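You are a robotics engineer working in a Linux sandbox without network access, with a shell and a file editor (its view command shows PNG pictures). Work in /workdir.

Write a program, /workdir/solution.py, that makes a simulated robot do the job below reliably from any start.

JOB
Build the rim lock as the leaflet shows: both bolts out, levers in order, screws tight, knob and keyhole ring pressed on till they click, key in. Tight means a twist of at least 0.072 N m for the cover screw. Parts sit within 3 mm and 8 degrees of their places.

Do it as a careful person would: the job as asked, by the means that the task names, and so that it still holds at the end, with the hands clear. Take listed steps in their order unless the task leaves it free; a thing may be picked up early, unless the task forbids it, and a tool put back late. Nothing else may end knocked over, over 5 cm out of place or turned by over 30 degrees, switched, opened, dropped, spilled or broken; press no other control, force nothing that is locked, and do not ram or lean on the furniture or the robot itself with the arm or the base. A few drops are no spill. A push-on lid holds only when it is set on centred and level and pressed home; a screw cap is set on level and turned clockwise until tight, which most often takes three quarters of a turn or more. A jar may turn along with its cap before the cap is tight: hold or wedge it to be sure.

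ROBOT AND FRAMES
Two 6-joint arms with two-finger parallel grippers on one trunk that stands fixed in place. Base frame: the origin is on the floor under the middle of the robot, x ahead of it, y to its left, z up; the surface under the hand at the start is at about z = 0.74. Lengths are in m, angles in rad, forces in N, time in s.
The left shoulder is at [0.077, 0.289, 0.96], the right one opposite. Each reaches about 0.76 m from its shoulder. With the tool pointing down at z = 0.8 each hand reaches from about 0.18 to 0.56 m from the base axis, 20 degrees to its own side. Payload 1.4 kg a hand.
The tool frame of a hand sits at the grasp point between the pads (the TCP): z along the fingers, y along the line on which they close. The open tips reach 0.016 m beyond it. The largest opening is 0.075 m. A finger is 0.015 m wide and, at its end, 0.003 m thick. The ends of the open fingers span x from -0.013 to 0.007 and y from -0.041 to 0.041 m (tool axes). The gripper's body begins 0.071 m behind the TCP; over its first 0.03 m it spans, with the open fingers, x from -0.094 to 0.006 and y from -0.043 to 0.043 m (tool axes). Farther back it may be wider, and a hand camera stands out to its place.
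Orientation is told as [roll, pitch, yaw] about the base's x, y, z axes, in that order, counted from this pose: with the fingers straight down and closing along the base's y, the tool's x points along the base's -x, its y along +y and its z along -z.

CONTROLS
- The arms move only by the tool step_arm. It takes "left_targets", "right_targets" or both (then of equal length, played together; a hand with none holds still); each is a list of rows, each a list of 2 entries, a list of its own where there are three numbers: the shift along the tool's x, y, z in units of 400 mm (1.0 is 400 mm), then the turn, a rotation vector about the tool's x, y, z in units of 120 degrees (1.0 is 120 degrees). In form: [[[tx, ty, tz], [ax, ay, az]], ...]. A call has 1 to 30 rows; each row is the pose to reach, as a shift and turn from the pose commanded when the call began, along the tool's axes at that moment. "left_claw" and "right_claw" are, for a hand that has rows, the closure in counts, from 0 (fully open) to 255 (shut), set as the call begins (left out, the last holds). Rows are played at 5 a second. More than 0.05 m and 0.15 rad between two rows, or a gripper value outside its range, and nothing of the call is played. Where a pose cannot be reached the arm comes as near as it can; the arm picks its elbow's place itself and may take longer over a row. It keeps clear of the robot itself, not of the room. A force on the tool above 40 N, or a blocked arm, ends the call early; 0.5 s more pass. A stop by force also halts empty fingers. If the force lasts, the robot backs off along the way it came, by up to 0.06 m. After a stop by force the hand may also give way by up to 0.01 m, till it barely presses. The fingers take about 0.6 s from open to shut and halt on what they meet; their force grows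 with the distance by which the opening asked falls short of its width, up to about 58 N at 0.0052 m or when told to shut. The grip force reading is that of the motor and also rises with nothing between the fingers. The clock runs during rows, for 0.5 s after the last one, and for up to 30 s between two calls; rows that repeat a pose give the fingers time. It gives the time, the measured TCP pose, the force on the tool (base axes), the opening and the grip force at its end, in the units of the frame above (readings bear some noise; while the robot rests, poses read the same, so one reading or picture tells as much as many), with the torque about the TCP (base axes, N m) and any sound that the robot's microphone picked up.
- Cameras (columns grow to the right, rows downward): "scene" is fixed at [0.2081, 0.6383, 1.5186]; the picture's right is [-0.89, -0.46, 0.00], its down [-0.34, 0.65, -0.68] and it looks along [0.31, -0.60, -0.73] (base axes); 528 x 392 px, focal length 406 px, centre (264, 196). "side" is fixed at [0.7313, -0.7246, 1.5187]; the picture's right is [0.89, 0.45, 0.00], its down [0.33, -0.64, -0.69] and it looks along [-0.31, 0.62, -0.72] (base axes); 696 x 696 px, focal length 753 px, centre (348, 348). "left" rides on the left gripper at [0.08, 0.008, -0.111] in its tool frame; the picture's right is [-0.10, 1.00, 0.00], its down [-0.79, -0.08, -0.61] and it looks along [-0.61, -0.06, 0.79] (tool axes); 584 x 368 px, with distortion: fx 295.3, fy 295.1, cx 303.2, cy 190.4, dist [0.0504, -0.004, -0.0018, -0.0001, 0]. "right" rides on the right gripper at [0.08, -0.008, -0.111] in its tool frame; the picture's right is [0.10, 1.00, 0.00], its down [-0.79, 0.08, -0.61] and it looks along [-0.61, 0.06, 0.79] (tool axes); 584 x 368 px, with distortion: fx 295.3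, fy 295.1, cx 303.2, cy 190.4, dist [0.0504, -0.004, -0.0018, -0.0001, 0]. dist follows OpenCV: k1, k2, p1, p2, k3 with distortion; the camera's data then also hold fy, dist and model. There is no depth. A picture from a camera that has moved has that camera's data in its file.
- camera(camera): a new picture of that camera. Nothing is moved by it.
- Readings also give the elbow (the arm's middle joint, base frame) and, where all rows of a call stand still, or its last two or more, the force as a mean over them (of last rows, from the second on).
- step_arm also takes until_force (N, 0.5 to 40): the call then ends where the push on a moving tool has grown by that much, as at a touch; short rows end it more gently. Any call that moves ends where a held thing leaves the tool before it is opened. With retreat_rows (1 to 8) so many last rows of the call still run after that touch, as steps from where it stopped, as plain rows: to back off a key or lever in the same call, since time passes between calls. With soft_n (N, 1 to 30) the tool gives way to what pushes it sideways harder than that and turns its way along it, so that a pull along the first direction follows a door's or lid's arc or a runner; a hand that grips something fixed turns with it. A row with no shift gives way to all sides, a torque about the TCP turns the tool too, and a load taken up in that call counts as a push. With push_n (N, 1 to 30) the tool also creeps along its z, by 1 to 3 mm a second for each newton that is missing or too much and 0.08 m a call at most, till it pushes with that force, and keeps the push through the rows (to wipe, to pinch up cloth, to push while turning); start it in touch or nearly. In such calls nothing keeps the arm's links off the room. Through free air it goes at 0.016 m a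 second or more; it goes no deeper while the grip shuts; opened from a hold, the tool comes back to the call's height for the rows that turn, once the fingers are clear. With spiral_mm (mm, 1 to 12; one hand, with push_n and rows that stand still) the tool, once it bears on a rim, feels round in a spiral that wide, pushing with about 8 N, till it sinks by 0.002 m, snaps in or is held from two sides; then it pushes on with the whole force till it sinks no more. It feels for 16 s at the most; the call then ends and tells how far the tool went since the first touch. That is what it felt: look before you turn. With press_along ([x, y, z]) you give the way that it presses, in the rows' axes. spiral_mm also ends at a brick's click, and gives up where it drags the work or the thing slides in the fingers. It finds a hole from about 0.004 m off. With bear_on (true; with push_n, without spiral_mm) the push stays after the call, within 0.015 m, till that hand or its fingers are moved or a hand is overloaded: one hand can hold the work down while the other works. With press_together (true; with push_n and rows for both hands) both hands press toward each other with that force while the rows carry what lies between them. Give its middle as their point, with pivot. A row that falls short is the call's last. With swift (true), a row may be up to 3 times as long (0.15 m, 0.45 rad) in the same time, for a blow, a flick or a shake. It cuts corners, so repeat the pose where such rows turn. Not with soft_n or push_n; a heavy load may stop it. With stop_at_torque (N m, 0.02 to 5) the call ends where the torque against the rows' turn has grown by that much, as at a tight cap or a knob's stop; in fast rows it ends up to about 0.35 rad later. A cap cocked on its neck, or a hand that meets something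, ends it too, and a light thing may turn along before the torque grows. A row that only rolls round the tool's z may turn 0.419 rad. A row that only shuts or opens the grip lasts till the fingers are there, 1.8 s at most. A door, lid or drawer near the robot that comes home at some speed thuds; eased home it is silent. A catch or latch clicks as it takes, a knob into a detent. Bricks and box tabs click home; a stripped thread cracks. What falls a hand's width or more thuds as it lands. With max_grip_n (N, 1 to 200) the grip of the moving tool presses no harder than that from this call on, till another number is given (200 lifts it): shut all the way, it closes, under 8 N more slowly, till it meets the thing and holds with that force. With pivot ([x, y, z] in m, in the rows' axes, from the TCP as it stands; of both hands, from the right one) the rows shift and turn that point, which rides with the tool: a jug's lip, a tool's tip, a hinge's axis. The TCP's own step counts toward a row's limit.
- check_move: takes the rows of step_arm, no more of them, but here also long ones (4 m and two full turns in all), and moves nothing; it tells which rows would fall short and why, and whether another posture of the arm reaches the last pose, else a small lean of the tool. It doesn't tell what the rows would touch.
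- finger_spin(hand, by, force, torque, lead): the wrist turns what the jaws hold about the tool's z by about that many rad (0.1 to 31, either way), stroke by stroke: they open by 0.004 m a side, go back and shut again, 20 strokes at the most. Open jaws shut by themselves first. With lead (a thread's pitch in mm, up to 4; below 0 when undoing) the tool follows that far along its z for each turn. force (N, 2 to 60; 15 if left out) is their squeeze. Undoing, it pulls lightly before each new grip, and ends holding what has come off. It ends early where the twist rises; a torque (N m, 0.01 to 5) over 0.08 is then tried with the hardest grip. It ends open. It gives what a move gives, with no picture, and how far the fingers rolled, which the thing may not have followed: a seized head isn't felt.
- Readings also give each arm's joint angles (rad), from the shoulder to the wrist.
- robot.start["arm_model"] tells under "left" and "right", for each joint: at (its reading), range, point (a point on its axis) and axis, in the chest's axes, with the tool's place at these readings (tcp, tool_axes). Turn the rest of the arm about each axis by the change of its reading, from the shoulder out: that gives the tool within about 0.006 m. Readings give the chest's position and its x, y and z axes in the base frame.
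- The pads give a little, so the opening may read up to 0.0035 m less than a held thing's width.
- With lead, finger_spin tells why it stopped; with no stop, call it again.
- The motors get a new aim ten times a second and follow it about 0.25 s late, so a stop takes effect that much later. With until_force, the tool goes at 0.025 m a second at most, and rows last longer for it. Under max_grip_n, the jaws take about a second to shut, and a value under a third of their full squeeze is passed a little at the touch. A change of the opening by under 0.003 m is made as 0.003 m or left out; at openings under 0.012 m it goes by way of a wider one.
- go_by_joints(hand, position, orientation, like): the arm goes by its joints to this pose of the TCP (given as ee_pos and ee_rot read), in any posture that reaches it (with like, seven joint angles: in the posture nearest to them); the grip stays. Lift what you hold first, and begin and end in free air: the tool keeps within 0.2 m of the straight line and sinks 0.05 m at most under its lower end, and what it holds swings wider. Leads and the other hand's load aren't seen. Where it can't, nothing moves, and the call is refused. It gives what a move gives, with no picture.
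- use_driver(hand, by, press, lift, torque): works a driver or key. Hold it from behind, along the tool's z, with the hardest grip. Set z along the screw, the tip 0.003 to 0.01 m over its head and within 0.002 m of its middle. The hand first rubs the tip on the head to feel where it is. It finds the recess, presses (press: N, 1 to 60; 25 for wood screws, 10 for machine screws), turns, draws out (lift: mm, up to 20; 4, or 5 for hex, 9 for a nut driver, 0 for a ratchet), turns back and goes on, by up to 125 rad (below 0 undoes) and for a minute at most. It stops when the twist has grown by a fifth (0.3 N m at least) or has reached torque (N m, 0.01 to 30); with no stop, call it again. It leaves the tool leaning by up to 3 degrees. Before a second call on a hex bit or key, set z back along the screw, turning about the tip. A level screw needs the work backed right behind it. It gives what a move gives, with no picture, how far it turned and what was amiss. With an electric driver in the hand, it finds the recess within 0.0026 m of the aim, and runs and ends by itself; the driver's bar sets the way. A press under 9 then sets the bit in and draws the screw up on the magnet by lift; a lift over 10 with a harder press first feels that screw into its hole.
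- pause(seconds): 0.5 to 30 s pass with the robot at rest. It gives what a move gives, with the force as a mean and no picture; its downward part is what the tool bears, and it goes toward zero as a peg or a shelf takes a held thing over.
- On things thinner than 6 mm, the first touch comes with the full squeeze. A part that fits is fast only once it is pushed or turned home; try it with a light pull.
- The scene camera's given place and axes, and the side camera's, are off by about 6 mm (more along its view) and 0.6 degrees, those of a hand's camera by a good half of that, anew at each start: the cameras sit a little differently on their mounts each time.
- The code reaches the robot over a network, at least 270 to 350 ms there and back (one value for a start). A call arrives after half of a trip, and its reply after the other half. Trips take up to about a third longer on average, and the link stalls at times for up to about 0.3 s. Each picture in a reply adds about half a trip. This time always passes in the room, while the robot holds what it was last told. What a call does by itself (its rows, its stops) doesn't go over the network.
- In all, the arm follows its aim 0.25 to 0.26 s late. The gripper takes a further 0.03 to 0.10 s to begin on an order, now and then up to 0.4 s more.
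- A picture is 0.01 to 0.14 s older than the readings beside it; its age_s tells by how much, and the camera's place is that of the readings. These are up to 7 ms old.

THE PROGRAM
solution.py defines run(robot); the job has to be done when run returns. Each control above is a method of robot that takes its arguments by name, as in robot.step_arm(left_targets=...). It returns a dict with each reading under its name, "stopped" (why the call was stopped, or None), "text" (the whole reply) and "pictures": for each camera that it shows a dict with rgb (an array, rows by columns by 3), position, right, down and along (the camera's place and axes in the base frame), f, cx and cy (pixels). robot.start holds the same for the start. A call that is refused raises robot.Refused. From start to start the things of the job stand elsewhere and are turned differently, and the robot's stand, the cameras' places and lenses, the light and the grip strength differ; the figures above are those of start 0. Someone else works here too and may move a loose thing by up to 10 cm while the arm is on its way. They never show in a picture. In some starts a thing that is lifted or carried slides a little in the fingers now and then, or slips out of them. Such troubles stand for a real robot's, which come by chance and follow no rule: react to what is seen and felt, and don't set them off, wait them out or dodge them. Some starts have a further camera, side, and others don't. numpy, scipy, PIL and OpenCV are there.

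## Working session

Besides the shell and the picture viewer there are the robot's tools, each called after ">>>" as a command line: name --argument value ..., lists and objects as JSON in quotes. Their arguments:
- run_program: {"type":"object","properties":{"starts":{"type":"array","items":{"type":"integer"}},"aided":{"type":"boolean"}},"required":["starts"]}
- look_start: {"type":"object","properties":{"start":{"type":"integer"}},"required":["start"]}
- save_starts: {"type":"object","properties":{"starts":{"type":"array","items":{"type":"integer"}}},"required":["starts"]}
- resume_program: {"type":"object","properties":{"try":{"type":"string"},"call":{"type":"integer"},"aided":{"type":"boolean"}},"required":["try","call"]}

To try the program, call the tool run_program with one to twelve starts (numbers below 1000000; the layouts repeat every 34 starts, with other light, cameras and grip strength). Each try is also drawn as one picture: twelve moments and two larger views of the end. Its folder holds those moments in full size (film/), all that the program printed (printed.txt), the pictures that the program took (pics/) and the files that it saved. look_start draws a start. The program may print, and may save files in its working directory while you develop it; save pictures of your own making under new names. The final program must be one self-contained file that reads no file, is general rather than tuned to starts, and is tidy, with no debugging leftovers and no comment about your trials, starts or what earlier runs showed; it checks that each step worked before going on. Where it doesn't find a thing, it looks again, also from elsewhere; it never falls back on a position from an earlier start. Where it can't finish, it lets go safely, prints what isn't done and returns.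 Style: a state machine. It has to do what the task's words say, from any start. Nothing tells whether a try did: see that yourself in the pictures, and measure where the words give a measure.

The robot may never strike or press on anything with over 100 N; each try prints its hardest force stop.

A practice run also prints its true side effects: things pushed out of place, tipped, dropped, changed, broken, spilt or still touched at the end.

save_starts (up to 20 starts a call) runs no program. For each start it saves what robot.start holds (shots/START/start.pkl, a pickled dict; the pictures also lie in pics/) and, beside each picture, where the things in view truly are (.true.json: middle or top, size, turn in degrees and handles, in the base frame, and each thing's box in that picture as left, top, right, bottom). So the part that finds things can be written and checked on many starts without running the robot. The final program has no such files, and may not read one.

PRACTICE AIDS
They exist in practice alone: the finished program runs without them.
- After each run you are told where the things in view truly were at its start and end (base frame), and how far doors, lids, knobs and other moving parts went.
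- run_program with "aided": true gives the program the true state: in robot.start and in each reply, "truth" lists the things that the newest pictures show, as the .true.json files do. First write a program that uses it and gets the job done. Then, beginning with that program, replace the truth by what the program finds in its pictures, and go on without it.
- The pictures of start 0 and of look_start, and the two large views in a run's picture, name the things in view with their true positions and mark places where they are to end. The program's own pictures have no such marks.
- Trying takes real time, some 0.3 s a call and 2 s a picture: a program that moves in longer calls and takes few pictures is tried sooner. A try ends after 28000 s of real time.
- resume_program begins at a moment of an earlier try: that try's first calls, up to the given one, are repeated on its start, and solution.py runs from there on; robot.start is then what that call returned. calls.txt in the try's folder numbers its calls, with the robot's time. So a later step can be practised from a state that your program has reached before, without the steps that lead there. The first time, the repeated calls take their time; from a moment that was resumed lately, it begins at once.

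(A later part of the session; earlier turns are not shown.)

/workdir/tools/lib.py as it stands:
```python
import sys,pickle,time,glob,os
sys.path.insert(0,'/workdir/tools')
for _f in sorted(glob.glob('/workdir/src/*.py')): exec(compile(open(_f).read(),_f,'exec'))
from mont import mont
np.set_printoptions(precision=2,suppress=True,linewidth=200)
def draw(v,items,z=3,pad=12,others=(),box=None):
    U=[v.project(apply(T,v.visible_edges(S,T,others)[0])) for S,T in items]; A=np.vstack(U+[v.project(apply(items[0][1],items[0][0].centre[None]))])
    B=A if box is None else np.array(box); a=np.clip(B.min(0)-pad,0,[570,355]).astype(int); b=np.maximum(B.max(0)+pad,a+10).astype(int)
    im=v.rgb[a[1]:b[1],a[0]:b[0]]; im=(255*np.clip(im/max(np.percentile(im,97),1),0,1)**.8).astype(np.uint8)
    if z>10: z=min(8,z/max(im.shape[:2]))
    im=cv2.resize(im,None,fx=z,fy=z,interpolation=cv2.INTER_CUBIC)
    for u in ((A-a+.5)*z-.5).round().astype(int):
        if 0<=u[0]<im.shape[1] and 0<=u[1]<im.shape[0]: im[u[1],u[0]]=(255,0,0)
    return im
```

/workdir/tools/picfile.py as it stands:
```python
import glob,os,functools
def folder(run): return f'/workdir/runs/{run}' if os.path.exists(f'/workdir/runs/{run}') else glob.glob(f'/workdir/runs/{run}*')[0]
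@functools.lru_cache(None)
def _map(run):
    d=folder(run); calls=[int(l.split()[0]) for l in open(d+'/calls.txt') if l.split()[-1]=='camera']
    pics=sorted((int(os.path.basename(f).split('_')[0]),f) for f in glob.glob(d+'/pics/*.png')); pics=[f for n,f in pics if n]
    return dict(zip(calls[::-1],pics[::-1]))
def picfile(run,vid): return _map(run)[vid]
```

```bash
cd /workdir && cat src/j_plan.py src/c_shapes.py; cat dev/wrap.py; cat tools/mk.py
```

```text
# ---------------------------------------------------------------- choosing hands and grips

RELEASE = 3.5
HAND = hand_points(0)
SPREAD = hand_points(1) - HAND
SIGHT = np.linspace((80, 0, -111), (15, 0, 16), 10)
MARGIN = np.clip(-HAND[:, 2] - 10, 0, 35) / 5


def moved(tools, by):
    tools = tools.copy()
    tools[..., :3, 3] += by
    return tools


def hand_at(tools, openings):
    return apply_each(tools, HAND + SPREAD * np.asarray(openings)[..., None, None])


def spread_out(tools, costs, count):
    """Indices of up to so many cheap grips that differ in their attitudes."""
    costs, chosen = costs.copy(), []
    while len(chosen) < count and np.isfinite(costs).any():
        chosen.append(costs.argmin())
        likeness = (tools[:, :3, :3] * tools[chosen[-1], :3, :3]).sum((1, 2))
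        costs += np.exp((likeness - 3) * 8)
        costs[chosen[-1]] = np.inf
    return np.array(chosen, int)


@dataclass
class Plan:
    """A hand takes a part and puts it home, or sets it down at `stop`, or holds it out there for the other.

    With `drag` it only lays a fingertip on the part and draws it that far.
    """
    cost: float = np.inf
    arm: Arm = None
    grip: Grip = None
    stop: np.ndarray = None
    taker: Arm = None
    taker_grip: Grip = None
    drag: np.ndarray = None


def cheapest(*plans):
    return min(plans, key=lambda plan: plan.cost, default=Plan())


class Planner:
    """Weighs all grips of a part by reach and clearance, for each hand and each way to its home."""
    RELAY, HANDOVER = 3.0, 3.5
    MEETING = np.array([330.0, 0.0, TABLE + 190])

    def __init__(self, bench, part):
        self.bench, self.part, self.others = bench, part, bench.others(part)
        grips = [g for g in part.grips if (part.shape.gap(hand_at(g.tool, g.width + g.slack)) - MARGIN).min() > 0.4]
        self.grips = [Grip(twin @ g.tool, g.width, g.slack, g.cost, g.final) for twin in part.twins for g in grips]
        self.tools, self.widths, self.slacks, self.own, final = (np.array([getattr(g, key) for g in self.grips])
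                                                                 for key in ("tool", "width", "slack", "cost", "final"))
        self.own += part.shunned(self.tools)
        self.home = {}
        for arm in bench.arms:
            costs = np.full(len(final), np.inf)
            costs[final] = self.home_costs(arm, self.tools[final], self.widths[final])
            self.home[arm] = np.tile(costs.reshape(len(part.twins), -1).min(0), len(part.twins))

    # ---- what a pose of the hand costs

    def reach_costs(self, arm, tools, rise):
        leeway = np.minimum(arm.leeway(tools), arm.leeway(moved(tools, rise)))
        return np.where(leeway > 2, 5 / np.maximum(leeway, 1) + 2.5 * (1 + tools[..., 2, 2]), np.inf)

    def costs(self, arm, tools, widths, slacks, rise, most=400):
        """The cost of each pose of the hand, which comes to it from `rise` away."""
        costs = self.reach_costs(arm, tools, rise)
        ok = np.isfinite(costs) & (platform_gap(apply_each(tools, SIGHT)) > 8).all(1)
        heights = tools[ok, 2, :3] @ HAND.T + tools[ok, 2, :3] @ SPREAD.T * widths[ok, None] + tools[ok, 2, 3:]
        ok[ok] = (heights - MARGIN > TABLE - 0.6).all(1)
        rise = np.broadcast_to(rise, (len(tools), 3))
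        for some in np.array_split(np.flatnonzero(ok), ok.sum() // most + 1):
            points = hand_at(tools[some], (widths + slacks)[some])
            free = ((self.bench.leaflet_gap(points) > MARGIN) & (platform_gap(points) > 25)).all(1)
            room = np.min([(gaps(points + share * rise[some, None], self.others) - MARGIN).min(1)
                           for share in (0, 0.2, 0.5)], axis=0)
            cluttered = (self.bench.clutter.gap(points) < MARGIN + 1).mean(1)
            costs[some] += np.where(free & (room > 0), np.maximum(3 - room, 0) ** 2 / 4, np.inf) + 4 * np.sqrt(cluttered)
        return np.where(ok, costs, np.inf)

    def home_costs(self, arm, tools, widths, lift=0.0):
        home = shifted(self.bench.case.where @ self.part.home, Z * (self.part.drop + lift))
        steepness = unit(apply_each(home @ tools, SIGHT[:1])[:, 0] - apply(home, self.part.tip))[:, 2]
        return self.costs(arm, home @ tools, widths, RELEASE, Z * (self.part.entry + 15)) + 2 * (1 - steepness)

    def pick_costs(self, arm, where, among=slice(None)):
        tools = where @ self.tools[among]
        return self.costs(arm, tools, self.widths[among], self.slacks[among], 30 * way_in(tools)) + self.own[among]

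    def down_costs(self, arm, places, tools, widths):
        """What it costs to set the part down in some grips, and by how much it falls as the fingers touch first."""
        falls = np.maximum(TABLE - hand_at(places @ tools, widths)[..., 2].min(1), 0)
        return self.costs(arm, moved(places @ tools, falls[:, None] * Z), widths, 8, 35 * Z) + falls / 3, falls

    # ---- the ways home

    def without_stop(self, picks):
        plans = []
        for arm, costs in picks.items():
            g = np.argmin(costs + self.home[arm])
            plans.append(Plan(costs[g] + self.home[arm][g], arm, self.grips[g]))
        return cheapest(*plans)

    def handovers(self, arm, among):
        """For each of some grips, the best plan that passes the part on to the other hand."""
        taker = next(other for other in self.bench.arms if other is not arm)
        onward = self.home[taker] + self.own
        takes = spread_out(self.tools, onward, 40)
        attitudes = Rotation.random(700, random_state=0).as_matrix()
        stops = np.array([pose(self.MEETING - r @ self.part.shape.centre, r) for r in attitudes])
        give, take = (self.reach_costs(a, t := stops[:, None] @ self.tools[k], -45 * t[..., :3, 2])
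                      + 3 * np.maximum(a.sign * t[..., 1, 2] + 0.4, 0) for a, k in ((arm, among), (taker, takes)))
        plans = []
        for column, g in enumerate(among):
            giver = [(shape, self.tools[g] @ where) for shape, where in hand_shapes(self.widths[g] + RELEASE)]
            room = np.min([(gaps(hand_at(self.tools[takes] @ pose(-Z * back), (self.widths + self.slacks)[takes]), giver)
                            - MARGIN).min(1, initial=99) for back in (0, 15)], axis=0)
            total = give[:, column, None] + take + onward[takes] + np.where(room > 0.5, 3 / np.maximum(room, 0.5), np.inf)
            plans.append(Plan())
            if np.isfinite(total).any():
                stop, t = np.unravel_index(total.argmin(), total.shape)
                plans[-1] = Plan(total.min() + self.HANDOVER, arm, self.grips[g], stops[stop], taker, self.grips[takes[t]])
        return plans

    def with_handover(self, picks):
        plans = []
        for arm, costs in picks.items():
            among = spread_out(self.tools, costs, 25)
            for g, plan in zip(among, self.handovers(arm, among)):
                plan.cost += costs[g]
                plans.append(plan)
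        return cheapest(*plans)

    def free_places(self, rest):
        """Poses on the table, in one attitude, with room all round."""
        rng = np.random.default_rng(len(self.part.failed_grips))
        places = np.array([flat(x, y, TABLE, yaw) @ rest for x, y, yaw in rng.uniform((250, -400, 0), (520, 400, 360), (2500, 3))])
        points = apply_each(places, self.part.shape.some(60))
        room = np.minimum(gaps(points, self.others), self.bench.clutter.gap(points)).min(1)
        return places[(room > min(11, room.max() - 0.1)) & (points[..., 0].min(1) > 225)][:600]

    def with_relay(self, picks, rest, onward):
        """The best plan that sets the part down, in that attitude, where a hand can take it better."""
        places = self.free_places(rest)
        upright = 3 * (1 + (rest @ self.tools)[:, 2, 2])
        firsts = {arm: spread_out(self.tools, costs + upright, 30) for arm, costs in picks.items()}
        seconds = {arm: spread_out(self.tools, costs + self.own + upright, 40) for arm, costs in onward.items()}
        rough = sum(np.min([(self.reach_costs(arm, places[:, None] @ self.tools[among], 45 * Z) + costs[arm][among])
                            .min(1, initial=np.inf) for arm, among in side.items()], axis=0)
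                    for side, costs in ((firsts, picks), (seconds, onward)))
        best = Plan()
        for place in places[np.argsort(rough)[:25]]:
            again = min((self.pick_costs(arm, place, among) + onward[arm][among]).min(initial=np.inf)
                        for arm, among in seconds.items())
            for arm, among in firsts.items():
                costs, falls = self.down_costs(arm, place, self.tools[among], self.widths[among])
                total = picks[arm][among] + costs + again + self.RELAY
                if total.min(initial=np.inf) < best.cost:
                    k = total.argmin()
                    best = Plan(total[k], arm, self.grips[among[k]], shifted(place, falls[k] * Z))
        return best

    def drags(self):
        """The shifts along the bench that have room, and what taking the part costs after each."""
        part = self.part
        points = apply(part.where, part.shape.some(80))
        among = np.flatnonzero((part.where @ self.tools)[:, 2, 2] < -0.5)
        among = among[::len(among) // 700 + 1]
        for by in (turn(Z, yaw) @ X * length for yaw in range(0, 360, 30) for length in (25, 55, 90)):
            swept = points + np.linspace(by / 6, by, 8)[:, None] + Z
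            if gaps(swept, self.others).min() > 0 and self.bench.clutter.gap(swept[-1]).min() > 0 and swept[..., 0].min() > 215:
                cost = min(self.pick_costs(arm, shifted(part.where, by), among).min(initial=np.inf) for arm in self.bench.arms)
                yield by, min(cost, 20 + (part.middle + by)[0] / 50) + np.linalg.norm(by) / 40

    def with_drag(self):
        """The best plan that draws the part, under a fingertip, to where it can be taken."""
        part, plans = self.part, []
        skin = apply(part.where, part.shape.skin)
        crest = skin[skin[:, 2] > skin[:, 2].max() - 1.5]
        turns = Rotation.random(5000, random_state=len(part.failed_grips)).as_matrix()
        drags = sorted(self.drags(), key=lambda drag: drag[1])[:5]
        for arm, opening in itertools.product(self.bench.arms, (0.0, WIDEST)):
            spot = crest[np.argmin(np.linalg.norm(crest - arm.linkage.base, axis=1)
                                   + 2 * np.linalg.norm(crest - part.middle, axis=1))]
            tips = hand_points(opening)[:20] @ np.swapaxes(turns, 1, 2)
            lowest = np.exp(tips[..., 2:].min(1, keepdims=True) - tips[..., 2:])
            tools = np.array([pose(spot - tip, r) for tip, r in zip((tips * lowest).sum(1) / lowest.sum(1), turns)])
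            tools = tools[(turns[:, 2, 2] < -0.3) & (turns[:, 2, 0] < 0.6)]
            widths = np.full(len(tools), opening)
            costs = self.costs(arm, tools, widths, 0, 20 * Z) + opening / 50 + part.shunned(inv(part.where) @ tools)
            among = np.argsort(costs)[:60]
            for by, onward in drags:
                total = costs[among] + sum(self.costs(arm, moved(tools[among], share * by), widths[among], 0, 20 * Z)
                                           for share in (0.5, 1)) / 4
                tool = inv(part.where) @ tools[among[total.argmin()]]
                plans.append(Plan(total.min() + onward, arm, Grip(tool, opening, 0, 0, False), drag=by))
        return cheapest(*plans)

    def for_pressing(self):
        """The hand and grip that take the part most nearly upright in its home."""
        home = self.bench.case.where @ self.part.home
        slants = np.degrees(np.arccos(np.clip(-(home @ self.tools)[:, 2, 2], -1, 1)))
        return self.without_stop({arm: self.pick_costs(arm, home) + slants for arm in self.bench.arms})

    def best(self):
        part = self.part
        picks = {arm: self.pick_costs(arm, part.where) for arm in self.bench.arms}
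        upright = lying(part.shape, part.rests[0][:3, :3])
        plan = self.without_stop(picks)
        if plan.cost > self.RELAY + 1.5:
            plan = cheapest(plan, self.with_relay(picks, upright, self.home))
        if plan.cost > self.HANDOVER + 3:
            plan = cheapest(plan, self.with_handover(picks))
        if not np.isfinite(plan.cost):
            rest = lying(part.shape, part.where[:3, :3])
            onward = {arm: np.full(len(self.grips), np.inf) for arm in self.bench.arms}
            for arm, costs in onward.items():
                among = spread_out(self.tools, self.own + 10 * (1 + (rest @ self.tools)[:, 2, 2]), 25)
                costs[among] = [p.cost for p in self.handovers(arm, among)]
            plan = self.with_relay(picks, rest, onward)
        return plan if np.isfinite(plan.cost) else self.with_drag()

    def face_home(self, hold):
        """Takes the held part as that of its twins which goes home best, and tells whether it can go home at all."""
        in_hands = hold.in_hand @ self.part.twins
        costs = self.home_costs(hold.arm, np.linalg.inv(in_hands), np.full(len(in_hands), hold.grip.width), 2.0)
        hold.in_hand, hold.seat = in_hands[costs.argmin()], hold.seat @ self.part.twins[costs.argmin()]
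        return np.isfinite(costs.min())

    def way_down(self, hold):
        """A place on the table for a part that is in a hand, in its usual attitude if that can be."""
        for attitude in (self.part.rests[0], hold.where):
            places = self.free_places(lying(self.part.shape, attitude[:3, :3]))
            costs, falls = self.down_costs(hold.arm, places, inv(hold.in_hand), np.full(len(places), hold.arm.opening))
            if np.isfinite(costs).any():
                return shifted(places[costs.argmin()], falls[costs.argmin()] * Z)
        raise Setback(f"there is no place to set the {self.part.name} down")

# ---------------------------------------------------------------- the things on the bench
# The case's frame has its origin on the table, x toward the bolts and y toward the keyhole.

PIVOT, HUB, KEYHOLE, RING_SEAT = (-18, 12), (-44, -18), (8, 33), (8, 37)
SCREW_HOLES, DOWELS = ((-60, 30), (58, 43)), ((-26, 46), (-66, -46))
LATCH_LINE, FLOOR, RIM, LID = -38, 12, 31, 34
WIDEST = 75.0
LEAFLET_FOOT, LEAFLET_SLOPE, LEAFLET_TOP = 560, 0.55, 270    # it leans back, and stands no nearer than that
# Sections through a finger, in the tool's frame: z, x from, x to, y from, y to.
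FINGER = np.array([(16, -5.2, 5.7, 0, 2.7), (-11.4, -29.6, 6.1, 0, 7.3), (-50, -63.5, 6.8, 3, 22.8),
                   (-65, -63.5, 8, 3, 24)])


def case_shape():
    wall = (arc(73, 54, 2, 0, 90) + arc(-73, 54, 2, 90, 180) + arc(-73, -54, 2, 180, 270) + arc(73, -54, 2, 270, 360)
            + [(75, -48.9), (71, -48.9), (71, -52), (-71, -52), (-71, 52), (71, 52), (71, 24.9), (75, 24.9)])
    solids = [Prism(rect(-100, 100, -75, 75, 5), 0, 8), box(-89, -77, -20, 20, 8, 16),
              Prism(rect(-75, 75, -56, 56, 2), 8, FLOOR), Prism(wall, FLOOR, RIM), box(71, 75, -27.1, -0.9, FLOOR, RIM),
< truncated lines 268-288 >
...0, 10.2), (26.5, 9.2), (23, 10.2), (20.3, 12.3)])
    return Shape(Prism(outline, 0, 3, [arc(0, 0, 3.35), rect(34.3, 41.8, -5.6, 5.6), rect(48.3, 56, -5.6, 5.6)]))


def key_shape():
    a = np.linspace(0, 2 * np.pi, 76)
    return Shape(post(0, 0, 3, 0, 63), box(-1.5, 1.5, 0, 11, 5.7, 17.7),
                 Wire(np.c_[14.2 * np.sin(a), 0 * a, 73.5 - 9.7 * np.cos(a)], 1.8))


def knob_shape():
    a = np.radians(np.linspace(-90, 90, 25))
    return Shape(post(0, 0, 11.2, 0, 30), Lathe(np.c_[24.4 * np.cos(a), 32.3 + 16 * np.sin(a)]))


def finger_shape(side):
    """One finger with its pad at y = 0."""
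    corners = [[(x, side * y, z) for x in (x0, x1) for y in (y0, y1)] for z, x0, x1, y0, y1 in FINGER]
    return Shape(*[Hull(a + b) for a, b in zip(corners, corners[1:])])


def open_jaws(sign):
    """The outline of the open fingers and of the rails behind them, as the hand's own camera sees it."""
    finger = np.array([(-52.82, 39.7, -38), (-17.71, 37.5, 2.04), (-5.02, 37.5, 16.05), (5.71, 37.5, 16.05),
                       (5.71, 40.17, 16.05), (6.08, 44.77, -11.34), (6.56, 55.82, -39)])
    return Sketch(finger, finger * (1, -1, 1), [(8.21, sign * y, -64.24) for y in (4, 28)],
                  [(0.86, sign * y, -70.49) for y in (-6, -20)])


CASE, COVER, LEVER, KEY, KNOB = case_shape(), cover_shape(), lever_shape(), key_shape(), knob_shape()
RACK = Shape(box(-18, 72, -145, 145, 0, 6), box(14.8, 19.2, -140, 140, 6, 14), box(55, 59.5, -140, 140, 6, 14))
STAND = Shape(box(-60, 20, -22, 22, 0, 18), box(20, 100.5, -22, 22, 0, 11))
DEADBOLT = Shape(Prism(rect(-9.5, 70.5, -10, 10), 0, 3, [arc(0, 0, 3.6, 90, 270) + arc(13.5, 0, 3.6, -90, 90)]),
                 box(70.5, 106.6, -12, 12, 0, 16), box(49.8, 53.8, -2, 2, 3, 19))
LATCH = Shape(box(0, 5.2, -5, 5, 0, 15.5), box(5.2, 110.5, -5, 5, 0, 3.5),
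              Prism([(110.5, -10), (132.4, -10), (144.5, 6), (144.5, 10), (110.5, 10)], 0, 16))
FOLLOWER = Shape(post(0, 0, 8.9, 0, 18, bore=7), Prism(arc(0, 0, 8), 0, 18, [rect(-4.5, 4.5, -4.5, 4.5)]),
                 box(8, 31, -3.5, 3.5, 7, 12))
SPRING = Shape(post(0, 0, 5.6, -13.5, 13.5, bore=3.9))
SCREW = Shape(post(0, 0, 2.45, 0, 14), post(0, 0, 4.4, 14, 17.8, chamfer=0.6))
SPINDLE = Shape(box(-4, 4, -4, 4, 0, 34), post(0, 0, 3.85, 34, 54, chamfer=1))
ROSE = Shape(Lathe([(12.45, 0), (23, 0), (23, 2.2), (20.9, 4.9), (17, 7.2), (12.45, 7.6)]))
RING = Shape(post(0, 0, 16, 0, 9, bore=12.7))
RING.creases[:, 6:] = np.tile(np.sign(RING.creases[:, 2:3] - 4.5) * Z, 2)    # its walls mirror the dark cover
FINGERS = {side: finger_shape(side) for side in (1, -1)}
PALM = Shape(box(-94, 9, -46, 46, -100, -50))


# ================================================================ development wrapper
import zlib, pickle, time, io, os, traceback
VERBOSE = False
class Tap:
    def __init__(s, robot, calls=0): s.r, s.start, s.calls, s.t, s.last = robot, robot.start, calls, 0.0, None
    def __getattr__(s, name):
        def call(**kw):
            out = getattr(s.r, name)(**kw); s.calls += 1; s.t = out.get('time', s.t); s.last = out
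            odd = [l for l in out.get('text', '').split('\n') if l and not l.startswith(('left_', 'right_', 'chest', 'time', 'stops so far', 'left joints allow', 'right joints allow'))]
            if odd and name != 'camera': say('   <%s %s> %s' % (name, {k: v for k, v in kw.items() if 'targets' not in k and k != 'press_along'}, ' | '.join(odd)[:500]), {k: out[k] for k in out if 'sound' in k})
            return out
        return call
_LOG = open('log.txt', 'w'); _EV = open('events.pkl', 'wb'); _TAP = [None]; _JOB = [None]; _N = [0]
def say(*a):
    t = _TAP[0]; print('%4d %6.1f' % (t.calls, t.t), *a, file=_LOG, flush=True)
def f1(v): return '[' + ' '.join('%.1f' % x for x in v) + ']'
def tw(t): return f1(t[:3]) + f1(np.degrees(t[3:]))
def _name(shape): return next((k for k, v in globals().items() if v is shape), None)
def _rec(v): return dict(vid=v.vid, origin=getattr(v, 'origin', None), picture=dict(v.picture, rgb=None), camera=v.camera, side=v.arm.side, opening=v.opening, mount=v.arm.mount, reading=v.reading)
def _vid(v):
    pickle.dump(('view', _rec(v)), _EV); return v.vid
_look = Arm.look
def look(self):
    v = _look(self); v.vid, v.opening = _TAP[0].calls, self.opening; return v
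Arm.look = look
_scene = lambda d: {t.name: w for t, w in d.items()}
_add, _examine, _convincing, _suspects = Hunt.add, Hunt.examine, Hunt.convincing, Hunt.suspects
def add(self, view, before=None):
    pickle.dump(('add', self.part.name, _vid(view), before and _vid(before), before and _scene(before.scene), {t.name: t.where for t in self.bench.things}, _TAP[0].calls), _EV); _EV.flush()
    return _add(self, view, before)
def examine(self, spot):
    say('   EXAMINE', f1(spot)); self.fits = []; r = _examine(self, spot)
    pickle.dump(('examine', self.part.name, [v.vid for v in self.views], spot, self.part.where, self.fits, _TAP[0].calls), _EV); _EV.flush()
    say('   fits', ' '.join('%.2f' % s for s, _ in self.fits), 'views', [v.vid for v in self.views], '->', r, r and (f1(self.part.middle), 'tumbled' * self.part.tumbled, 'up', np.round(self.part.where[2, :3], 2))); return r
_hfit = Hunt.fit
def hfit(self, views, guess):
    r = _hfit(self, views, guess); self.fits.append(r); return r
def convincing(self, score, agreement):
    say('   CONVINCING', self.part.name, 'score %.2f agreement %.2f' % (score, agreement)); return _convincing(self, score, agreement)
def suspects(self, last):
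    r = _suspects(self, last); say('   suspects', *[f1(s[:2]) for s in r[:6]], 'last', f1(last)); return r
Hunt.add, Hunt.examine, Hunt.convincing, Hunt.suspects, Hunt.fit = add, examine, convincing, suspects, hfit
_step = Job.step
def step(self, state):
    def traced():
        try: return state()
        except Exception as e:
            say('SETBACK', state.__name__, self.part and self.part.name, repr(e) if isinstance(e, Setback) else traceback.format_exc()); raise
    traced.__name__ = state.__name__
    return _step(self, traced)
Job.step = step
_press = Arm.press
def press(self):
    t = self.tool; _press(self); say('    pressed', self.clicked, tw(twist_between(t, self.tool, 10 * Z)))
Arm.press = press
_tp = Arm.try_play
def try_play(self, aims, **k):
    r = _tp(self, aims, **k); F = np.array(self.reply[self.side + '_wrist_force'])
    if np.linalg.norm(F) > 12: say('      force', f1(F))
    return r
Arm.try_play = try_play
def _fit(kind, views, shape, others, guess, found, score):
    ids = [_vid(v) for v in views]
    pickle.dump(('fit', kind, ids, _name(shape), [(_name(s), w) for s, w in others], guess, found, score, _TAP[0].calls), _EV); _EV.flush()
    say('   %s v%s %s score %.2f moved %s' % (kind, ids, _name(shape), score, tw(twist_between(guess, found, shape.centre))))
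_track = track
def track(match, guess, *a):
    s, f = _track(match, guess, *a); _fit('track', match.views, match.shape, match.others, guess, f, s); return s, f
_lower = Arm.lower
def lower(self, depth, *a):
    t = self.tool; _lower(self, depth, *a)
    if VERBOSE: say('      lower %.1f' % depth, 'went', f1((self.tool - t)[:3, 3]), 'strain', f1(self.strain(16 * Z)), 'tip above table %.1f' % (hand_at(self.tool, self.opening)[:, 2].min() - TABLE))
Arm.lower = lower
_hop = Arm.hop
def hop(self, landing, *a, **k):
    shift, t = (landing - self.aim)[:3, 3], self.tool; _hop(self, landing, *a, **k); h = _JOB[0].hold; g = getattr(h, 'goal', None)
    if VERBOSE or g is not None: say('      hop', f1(shift), 'went', f1((self.tool - t)[:3, 3]), 'at ' + f1(h.offset(g)) if g is not None else '')
Arm.hop = hop
_land = Arm.land
def land(self, target, *a):
    c = _TAP[0].calls; _land(self, target, *a); say('    landed in', _TAP[0].calls - c, tw(twist_between(target, self.tool, 16 * Z)))
Arm.land = land
_sink, _feel = Hold.sink, Hold.feel_in
def sink(self, goal, *a):
    c, o = _TAP[0].calls, self.offset(goal); r = _sink(self, goal, *a); say('     sink from', f1(o), 'to', f1(self.offset(goal)), 'in', _TAP[0].calls - c, r); return r
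def feel_in(self, goal, *a):
    self.goal = goal; c = _TAP[0].calls; r = _feel(self, goal, *a); say('    FEEL', self.part.name, r, 'calls', _TAP[0].calls - c, tw(twist_between(goal, self.where, self.part.tip))); self.goal = None; return r
Hold.sink, Hold.feel_in = sink, feel_in
_settle = Arm.settle
def settle(self, target, within=1.0, point=(0, 0, 0), *a):
    c = _TAP[0].calls; _settle(self, target, within, point, *a); say('    settled in', _TAP[0].calls - c, tw(twist_between(target, self.tool, point)))
Arm.settle = settle
_travel = Arm.travel
def travel(self, target):
    t = _TAP[0].t; _travel(self, target); say('    travel %s %.1f s' % (self.side, _TAP[0].t - t), tw(twist_between(target, self.tool, (0, 0, 0))), 'droop', f1(self.droop * 1000) if self.droop.any() else '')
Arm.travel = travel
_so = Arm.set_opening
def set_opening(self, width, *a):
    t = self.tool; _so(self, width, *a); say('    opening %s %.1f -> %.1f' % (self.side, width, self.opening), 'tool went', f1((self.tool - t)[:3, 3]))
Arm.set_opening = set_opening
KEEP = ('where', 'tumbled', 'fitted', 'dismissed', 'failed_grips', 'fast')
def snapshot(job, state):
    b = job.bench; things = [b.case, b.rack, b.stand, *b.parts]
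    d = dict(start=dict(_TAP[0].start), state=state.__name__, part=job.part and job.part.name, calls=_TAP[0].calls,
             arms=[{k: v for k, v in vars(a).items() if k not in ('robot', 'linkage', 'reply', 'ground')} for a in b.arms],
             things={t.name: {k: getattr(t, k) for k in KEEP if hasattr(t, k)} for t in things},
             bench={k: v for k, v in vars(b).items() if k in ('rounds',)}, clutter=b.clutter and vars(b.clutter))
    if d['clutter'] and not os.path.exists('clutter.pkl'): pickle.dump({k: v if k == 'low' else np.clip(v, 0, 40).astype(np.int8) for k, v in d['clutter'].items()}, open('clutter.pkl', 'wb'))
    d['clutter'] = bool(d['clutter']); d['job'] = dict(last_seen=job.last_seen, setbacks=job.setbacks)
    d['refs'] = {k: [dict(_rec(v), scene=_scene(v.scene)) for v in getattr(b, k)] for k in ('bench_views', 'lock_views')}
    d['start']['pictures'] = {k: dict(p, rgb=None) for k, p in d['start']['pictures'].items()}
    grip = lambda g: g and vars(g); side = lambda a: a and b.arms.index(a)
    if job.plan: p = job.plan; d['plan'] = (p.cost, side(p.arm), grip(p.grip), p.stop, side(p.taker), grip(p.taker_grip), p.drag)
    if job.hold: h = job.hold; d['hold'] = (side(h.arm), grip(h.grip), {k: v for k, v in vars(h).items() if k not in ('bench', 'arm', 'part', 'grip')})
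    os.makedirs('snap', exist_ok=True); pickle.dump(d, open('snap/%d.pkl' % d['calls'], 'wb'))
def restore(d, tap):
    tap.start, tap.calls = d['start'], d['calls']; job = Job(tap); b = job.bench
    for a, v in zip(b.arms, d['arms']): vars(a).update(v)
    for t in [b.case, b.rack, b.stand, *b.parts]: vars(t).update(d['things'][t.name])
    vars(b).update(d['bench'])
    if d['clutter']: b.clutter = Clutter.__new__(Clutter); vars(b.clutter).update(d['clutter'])
    for a in b.arms:
        if b.clutter: a.ground = b
    vars(job).update(d.get('job', {}))
    for k, recs in d.get('refs', {}).items():
        for r in recs:
            v = View(dict(r['picture'], rgb=cv2.imdecode(r['jpg'], 1)), r['camera']); v.arm = next(a for a in b.arms if a.side == r['side'])
            v.vid, v.origin, v.opening, v.reading, v.shapes = r['vid'], r['origin'], r['opening'], r['reading'], hand_shapes(r['opening'])
            v.hand = [(s, inv(v.arm.mount) @ w) for s, w in v.shapes]; v.scene = {t: r['scene'][t.name] for t in b.things}; getattr(b, k).append(v)
    b.views = list(b.bench_views)
    job.part = d['part'] and b.named[d['part']]
    grip = lambda g: g and Grip(**{'slack': 8.0, **g}); arm = lambda k: None if k is None else b.arms[k]
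    if 'plan' in d: p = d['plan']; job.plan = Plan(p[0], arm(p[1]), grip(p[2]), p[3], arm(p[4]), grip(p[5]), *p[6:])
    if 'hold' in d:
        h = job.hold = Hold.__new__(Hold); h.bench, h.arm, h.part, h.grip = b, arm(d['hold'][0]), job.part, grip(d['hold'][1]); vars(h).update(d['hold'][2])
    return job, getattr(job, d['state'])
def run(robot):
    tap = _TAP[0] = Tap(robot); Tap.Refused = robot.Refused; t0 = time.time()
    if RESUME: job, state = restore(pickle.loads(zlib.decompress(__import__('base64').b85decode(RESUME))), tap)
    else: job = Job(tap); state = job.survey
    _JOB[0] = job
    if START_STATE: state = getattr(job, START_STATE)
    while state:
        snapshot(job, state); name = state.__name__
        if STOP(job, name): break
        say('==', name, job.part and job.part.name, '(real %.0f s, cpu %.0f s)' % (time.time() - t0, time.process_time()))
        try:
            state = job.step(state) if hasattr(job, 'step') else state()
        except Exception as e:
            say(traceback.format_exc()); print('EXC', name, job.part and job.part.name, repr(e)); break
        if name == 'choose' and job.plan and job.plan.arm:
            p = job.plan; tilt = lambda T: '%.0f°' % np.degrees(np.arccos(-T[2, 2]))
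            say('   plan', p.arm.side, 'cost %.1f' % p.cost, 'width', p.grip.width, 'at', f1(job.part.middle), 'tilt', tilt(job.part.where @ p.grip.tool), 'drag ' + f1(p.drag) if p.drag is not None else 'handover' if p.taker else 'relay to ' + f1(p.stop[:3, 3]) if p.stop is not None else 'direct')
    print('calls', tap.calls, 'sim %.0f' % tap.t, 'real %.0f' % (time.time() - t0), 'fitted', sum(p.fitted for p in job.bench.parts))
#!/usr/bin/env python3
"""mk.py [--resume RUN CALL] [--stop EXPR] [--state NAME] [--extra FILE] [--final]: builds solution.py"""
import argparse,glob,pickle,zlib,base64,cv2,os
from picfile import picfile
p=argparse.ArgumentParser(); p.add_argument('--resume',nargs=2); p.add_argument('--stop',default='False'); p.add_argument('--state'); p.add_argument('--extra'); p.add_argument('--final',action='store_true'); a=p.parse_args()
s=''.join(open(f).read() for f in sorted(glob.glob('/workdir/src/*.py')))
if not a.final:
    s=s.replace('\ndef run(robot):','\ndef final_run(robot):')+open('/workdir/dev/wrap.py').read(); blob=None
    if a.resume:
        run=a.resume[0]; d=pickle.load(open('/workdir/runs/%s/snap/%s.pkl'%tuple(a.resume),'rb'))
        if d['clutter'] is True: d['clutter']=__import__('oldclutter').upgrade(pickle.load(open(f'/workdir/runs/{run}/clutter.pkl','rb')))
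        for recs in d.get('refs',{}).values():
            for r in recs:
                r['origin']=r['origin'] or run
                r['jpg']=cv2.imencode('.jpg',cv2.imread(picfile(r['origin'],r['vid']))[:,:,::-1].copy(),[cv2.IMWRITE_JPEG_QUALITY,95,cv2.IMWRITE_JPEG_SAMPLING_FACTOR,cv2.IMWRITE_JPEG_SAMPLING_FACTOR_444])[1]
        blob=base64.b85encode(zlib.compress(pickle.dumps(d)))
    s+='RESUME = %r\nSTART_STATE = %r\nSTOP = lambda job, state: %s\n'%(blob,a.state,a.stop)
    if a.extra: s+=open(a.extra).read()
compile(s,'solution.py','exec'); open('/workdir/solution.py','w').write(s); print(len(s))
```

```bash
cd /workdir && export OMP_NUM_THREADS=1 && cp -r src bak/src_1650 && rm -f /tmp/a.png && timeout 200 python3 tools/ev.py 036_start102 1375:SPINDLE 1375:all 1404:SPINDLE 1436:SPINDLE; sed -n 1,200p dev/x8.py; grep -n "^ *13[5-9][0-9] \|^ *14[0-4][0-9] " runs/036_start102/log.txt | cut -c1-190 | head -80
```

```text
def run(robot):
    tap = _TAP[0] = Tap(robot); Tap.Refused = robot.Refused
    job = _JOB[0] = Job(tap); rng = np.random.default_rng(0); data = []
    for arm in job.bench.arms: arm.park()
    A = np.array([8, 12, -11, 16, 12, 14]) / 1000
    fast = np.array([1, -.85, .7, -.55, .4, -.25, .1, 0]) * 1.3
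    arm = job.bench.arms[1]; s = arm.sign
    p, tilt, roll = (500, s * 20, 850), 30, 0
    out = heading(np.array(p) - arm.linkage.base)
    T = pose(p, turn(Z, out) @ turn(Y, -tilt) @ HAND_DOWN @ turn(Z, roll))
    arm.travel(T); q0 = arm.linkage.joints(arm.aim)
    def note(name): data.append((name, arm.aim, arm.linkage.joints(arm.aim), np.array(arm.reply['left_ee_pos']) * 1000, np.array(arm.reply['left_ee_rot']), np.array(arm.reply['left_joint angles']), arm.linkage.joints(arm.reading), arm.reply['left_wrist_force'], arm.reply['left_ft_torque']))
    for n in range(10):
        arm.try_play(list(arm.linkage.tool(q0 + np.r_[rng.normal(size=(1, 6)), fast[:, None] * np.ones(6)] * A))); note('same')
    for n in [*range(24), *range(24, 0, -1)]:
        arm.try_play([arm.linkage.tool(q0 + np.array([n / 1000, 0, 0, 0, 0, 0]))]); note('j1')
    for n in range(24):
        arm.try_play([shifted(arm.linkage.tool(q0), -n * Z)]); note('down')
    for n in range(6):
        arm.try_play([arm.aim]); note('still')
    arm.park()
    pickle.dump(data, open('fric.pkl', 'wb'))
1027:1350 3183.7     travel left 6.7 s [0.1 1.1 5.5][0.2 -0.3 0.1] droop 
1028:1352 3185.2    track v[1352] SPINDLE score 0.51 moved [2.6 -3.3 1.8][-0.2 0.1 -0.6]
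1029:1353 3188.0     opening left 15.7 -> 15.5 tool went [0.6 0.0 0.2]
1030:1354 3190.4     settled in 1 [0.3 1.3 3.2][0.3 -0.0 -0.0]
1031:1356 3191.9    track v[1356] SPINDLE score 0.42 moved [1.8 -0.2 0.6][-0.0 0.0 -0.3]
1032:1360 3200.9     settled in 4 [1.2 -1.4 2.0][0.1 -0.2 -0.3]
1033:1361 3202.9     landed in 5 [0.9 -0.5 0.5][0.1 -0.1 0.1]
1034:1362 3205.9     opening left 0.0 -> 6.5 tool went [1.2 -0.2 0.8]
1035:1363 3207.7     opening left 0.0 -> 6.5 tool went [0.1 -0.0 -0.0]
1036:1365 3209.2    track v[1365] SPINDLE score 0.43 moved [-0.9 0.0 0.6][0.6 1.3 0.0]
1037:1368 3214.0    track v[1368] SPINDLE score 0.49 moved [-1.5 0.5 0.7][1.1 2.1 0.3]
1038:1368 3214.0 == fit spindle (real 10058 s, cpu 311 s)
1039:1369 3220.4     travel left 6.4 s [-1.7 1.9 3.7][0.2 -0.1 -0.3] droop [0.0 8.2 -15.7 -2.3 -1.3 0.6]
1040:1371 3221.9    track v[1371] SPINDLE score 0.52 moved [-0.4 0.3 0.2][0.4 0.1 -0.2]
1041:1371 3221.9    track v[1371] COVER score 0.60 moved [1.7 0.7 -0.5][0.1 0.1 0.0]
1042:1373 3227.2     settled in 2 [0.3 -0.4 0.9][-0.1 -0.2 -0.1]
1043:1375 3228.7    track v[1375] SPINDLE score 0.51 moved [-0.3 0.2 0.2][0.3 0.2 0.2]
1044:1375 3228.7    track v[1375] COVER score 0.69 moved [0.4 -0.6 -0.5][0.0 0.1 -0.4]
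1045:1378 3234.5      sink from [1.7 0.8 36.1] to [2.4 -0.4 32.9] in 2 False
1046:1379 3238.0       hop [-2.4 0.4 0.0] went [-1.6 -0.0 0.2] at [0.7 -0.4 33.1]
1047:1380 3240.4       hop [-1.0 0.7 0.0] went [-0.1 -0.2 -0.4] at [0.8 -0.9 32.7]
1048:1381 3242.9       hop [-1.1 1.2 0.0] went [-1.3 1.0 1.0] at [-0.5 0.1 33.7]
1049:1382 3245.4       hop [0.8 0.6 0.0] went [0.2 -0.3 0.6] at [-0.2 -0.3 34.4]
1050:1383 3247.9       hop [0.4 1.3 0.0] went [-1.5 1.6 -1.0] at [-1.9 1.6 33.4]
1051:1384 3250.3       hop [2.2 -0.6 0.0] went [2.1 -0.0 0.2] at [0.1 1.7 33.5]
1052:1385 3252.7       hop [0.4 -1.0 0.0] went [0.7 -0.9 -0.4] at [0.9 0.7 33.1]
1053:1386 3255.1       hop [-1.7 -1.7 0.0] went [0.8 -0.3 0.1] at [1.9 0.2 33.2]
1054:1387 3257.5       hop [-2.3 -1.1 0.0] went [-2.1 -1.8 0.2] at [-0.2 -1.6 33.4]
1055:1388 3259.9       hop [-1.0 1.1 0.0] went [-1.2 0.9 -0.1] at [-1.4 -0.7 33.3]
1056:1389 3262.3       hop [0.9 1.7 0.0] went [-0.3 -0.2 0.0] at [-1.7 -1.1 33.3]
1057:1390 3264.8       hop [1.2 2.1 0.0] went [0.3 3.0 -0.0] at [-1.6 2.2 33.3]
1058:1391 3267.2       hop [1.1 -1.4 0.0] went [0.6 -0.5 -0.1] at [-1.1 1.9 33.1]
1059:1392 3269.7       hop [0.9 -1.1 0.0] went [1.4 -1.4 0.8] at [0.3 0.4 33.9]
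1060:1393 3272.1       hop [-1.6 0.1 0.0] went [-0.4 0.4 -0.7] at [0.1 0.6 33.2]
1061:1394 3274.5       hop [-1.4 -0.1 0.0] went [0.4 -0.3 -0.3] at [0.7 0.1 33.0]
1062:1395 3276.9       hop [-2.0 0.4 0.0] went [-3.2 0.3 -0.1] at [-2.6 0.6 32.9]
1063:1396 3279.3       hop [1.4 -0.1 0.0] went [-0.4 -0.1 0.4] at [-3.2 0.7 33.2]
1064:1397 3281.8       hop [1.9 -0.2 0.0] went [1.7 -0.4 -0.2] at [-1.4 0.3 33.0]
1065:1398 3284.2       hop [1.9 -1.6 0.0] went [1.6 -1.3 0.5] at [0.2 -1.0 33.5]
1066:1398 3284.2     FEEL spindle False calls 22 [0.2 -1.0 33.5][-0.7 -0.5 0.9]
1067:1401 3287.5    track v[1401] SPINDLE score 0.54 moved [-1.3 1.3 0.4][2.1 1.8 -0.2]
1068:1401 3287.5    track v[1401] COVER score 0.61 moved [0.3 -0.3 -0.4][0.2 0.1 -0.2]
1069:1402 3291.6     settled in 1 [2.2 -0.5 -1.6][0.2 -0.2 0.0]
1070:1404 3293.1    track v[1404] SPINDLE score 0.51 moved [0.1 -0.1 0.1][-0.4 -0.3 -0.1]
1071:1404 3293.1    track v[1404] COVER score 0.67 moved [0.7 -0.5 -0.2][0.0 0.1 -0.3]
1072:1406 3297.6      sink from [0.7 0.0 39.9] to [1.4 -0.8 39.0] in 1 False
1073:1407 3300.0       hop [-1.4 0.8 0.0] went [-1.8 1.3 -0.5] at [-0.5 0.5 38.5]
1074:1408 3302.5       hop [0.7 -0.8 0.0] went [0.7 -1.1 1.6] at [0.4 -0.7 40.1]
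1075:1409 3304.8       hop [0.1 1.2 0.0] went [-0.1 -0.0 1.3] at [0.4 -0.8 41.4]
1076:1410 3308.4       hop [0.1 1.3 0.0] went [-0.6 0.8 -1.4] at [-0.3 0.1 40.0]
1077:1411 3310.8       hop [1.1 0.6 0.0] went [-0.4 1.0 -1.8] at [-0.9 1.3 38.2]
1078:1412 3312.0      sink from [-0.9 1.3 38.2] to [-0.3 1.0 37.1] in 1 False
1079:1413 3314.4       hop [1.3 -0.5 0.0] went [1.0 -0.7 1.7] at [0.6 0.3 38.8]
1080:1414 3316.9       hop [-1.6 -1.0 0.0] went [-0.9 1.4 -3.0] at [-0.4 1.8 35.8]
1081:1415 3318.2      sink from [-0.4 1.8 35.8] to [0.1 0.9 34.7] in 1 False
1082:1416 3320.6       hop [-1.1 -1.7 0.0] went [-0.4 -2.2 1.3] at [-0.3 -1.3 36.1]
1083:1417 3323.0       hop [-0.9 0.8 0.0] went [-1.0 1.1 -1.2] at [-1.5 -0.0 34.9]
1084:1418 3325.4       hop [2.4 0.6 0.0] went [1.2 -0.5 1.6] at [-0.2 -0.6 36.5]
1085:1419 3327.9       hop [1.7 1.3 0.0] went [1.3 1.5 -1.3] at [1.2 0.9 35.2]
1086:1420 3330.2       hop [-2.1 -1.4 0.0] went [-0.0 -0.6 0.9] at [1.1 0.3 36.1]
1087:1421 3332.7       hop [-2.2 -1.1 0.0] went [-2.7 -0.8 -1.1] at [-1.6 -0.5 35.0]
1088:1422 3335.1       hop [0.1 1.8 0.0] went [-1.0 1.0 0.7] at [-2.6 0.5 35.7]
1089:1423 3337.5       hop [1.3 1.0 0.0] went [1.7 0.3 1.1] at [-0.7 0.6 36.8]
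1090:1424 3340.0       hop [1.2 1.4 0.0] went [0.3 2.2 -1.8] at [-0.5 3.0 35.0]
1091:1426 3342.5      sink from [-0.5 3.0 35.0] to [-0.4 2.8 33.6] in 2 False
1092:1427 3344.9       hop [1.2 -0.8 0.0] went [1.2 -1.4 0.7] at [0.9 1.3 34.3]
1093:1428 3347.3       hop [-1.4 -2.0 0.0] went [0.6 -0.3 -0.5] at [1.5 1.0 33.7]
1094:1429 3349.7       hop [-1.8 -1.8 0.0] went [-1.6 -1.9 -0.3] at [-0.2 -0.8 33.5]
1095:1430 3352.1       hop [-1.2 2.2 0.0] went [-1.6 1.7 -0.3] at [-1.9 0.9 33.2]
1096:1430 3352.1     FEEL spindle False calls 25 [-1.9 0.9 33.2][-0.5 -0.8 -0.2]
1097:1433 3355.6    track v[1433] SPINDLE score 0.54 moved [-0.3 0.3 0.1][0.2 0.2 -0.1]
1098:1433 3355.6    track v[1433] COVER score 0.66 moved [1.2 -0.3 -0.5][0.1 0.2 -0.1]
1099:1434 3358.6     settled in 1 [0.4 -1.6 3.3][-0.1 -0.4 -0.1]
1100:1436 3360.1    track v[1436] SPINDLE score 0.50 moved [-0.1 0.1 0.1][-0.1 0.0 -0.1]
1101:1436 3360.1    track v[1436] COVER score 0.66 moved [-0.1 -1.0 -0.3][0.0 0.2 -0.6]
1102:1439 3365.8      sink from [1.4 0.7 36.8] to [2.2 -0.1 33.8] in 2 False
1103:1440 3368.3       hop [-2.2 0.1 0.0] went [-1.5 0.4 -0.2] at [0.6 0.4 33.6]
1104:1441 3370.7       hop [-0.8 -0.6 0.0] went [-0.3 -1.4 0.2] at [0.4 -1.2 33.8]
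1105:1442 3373.1       hop [-0.9 1.2 0.0] went [-1.6 1.3 -0.3] at [-1.3 0.2 33.5]
1106:1443 3375.5       hop [1.0 -0.4 0.0] went [0.4 -0.5 0.2] at [-1.0 -0.2 33.7]
```

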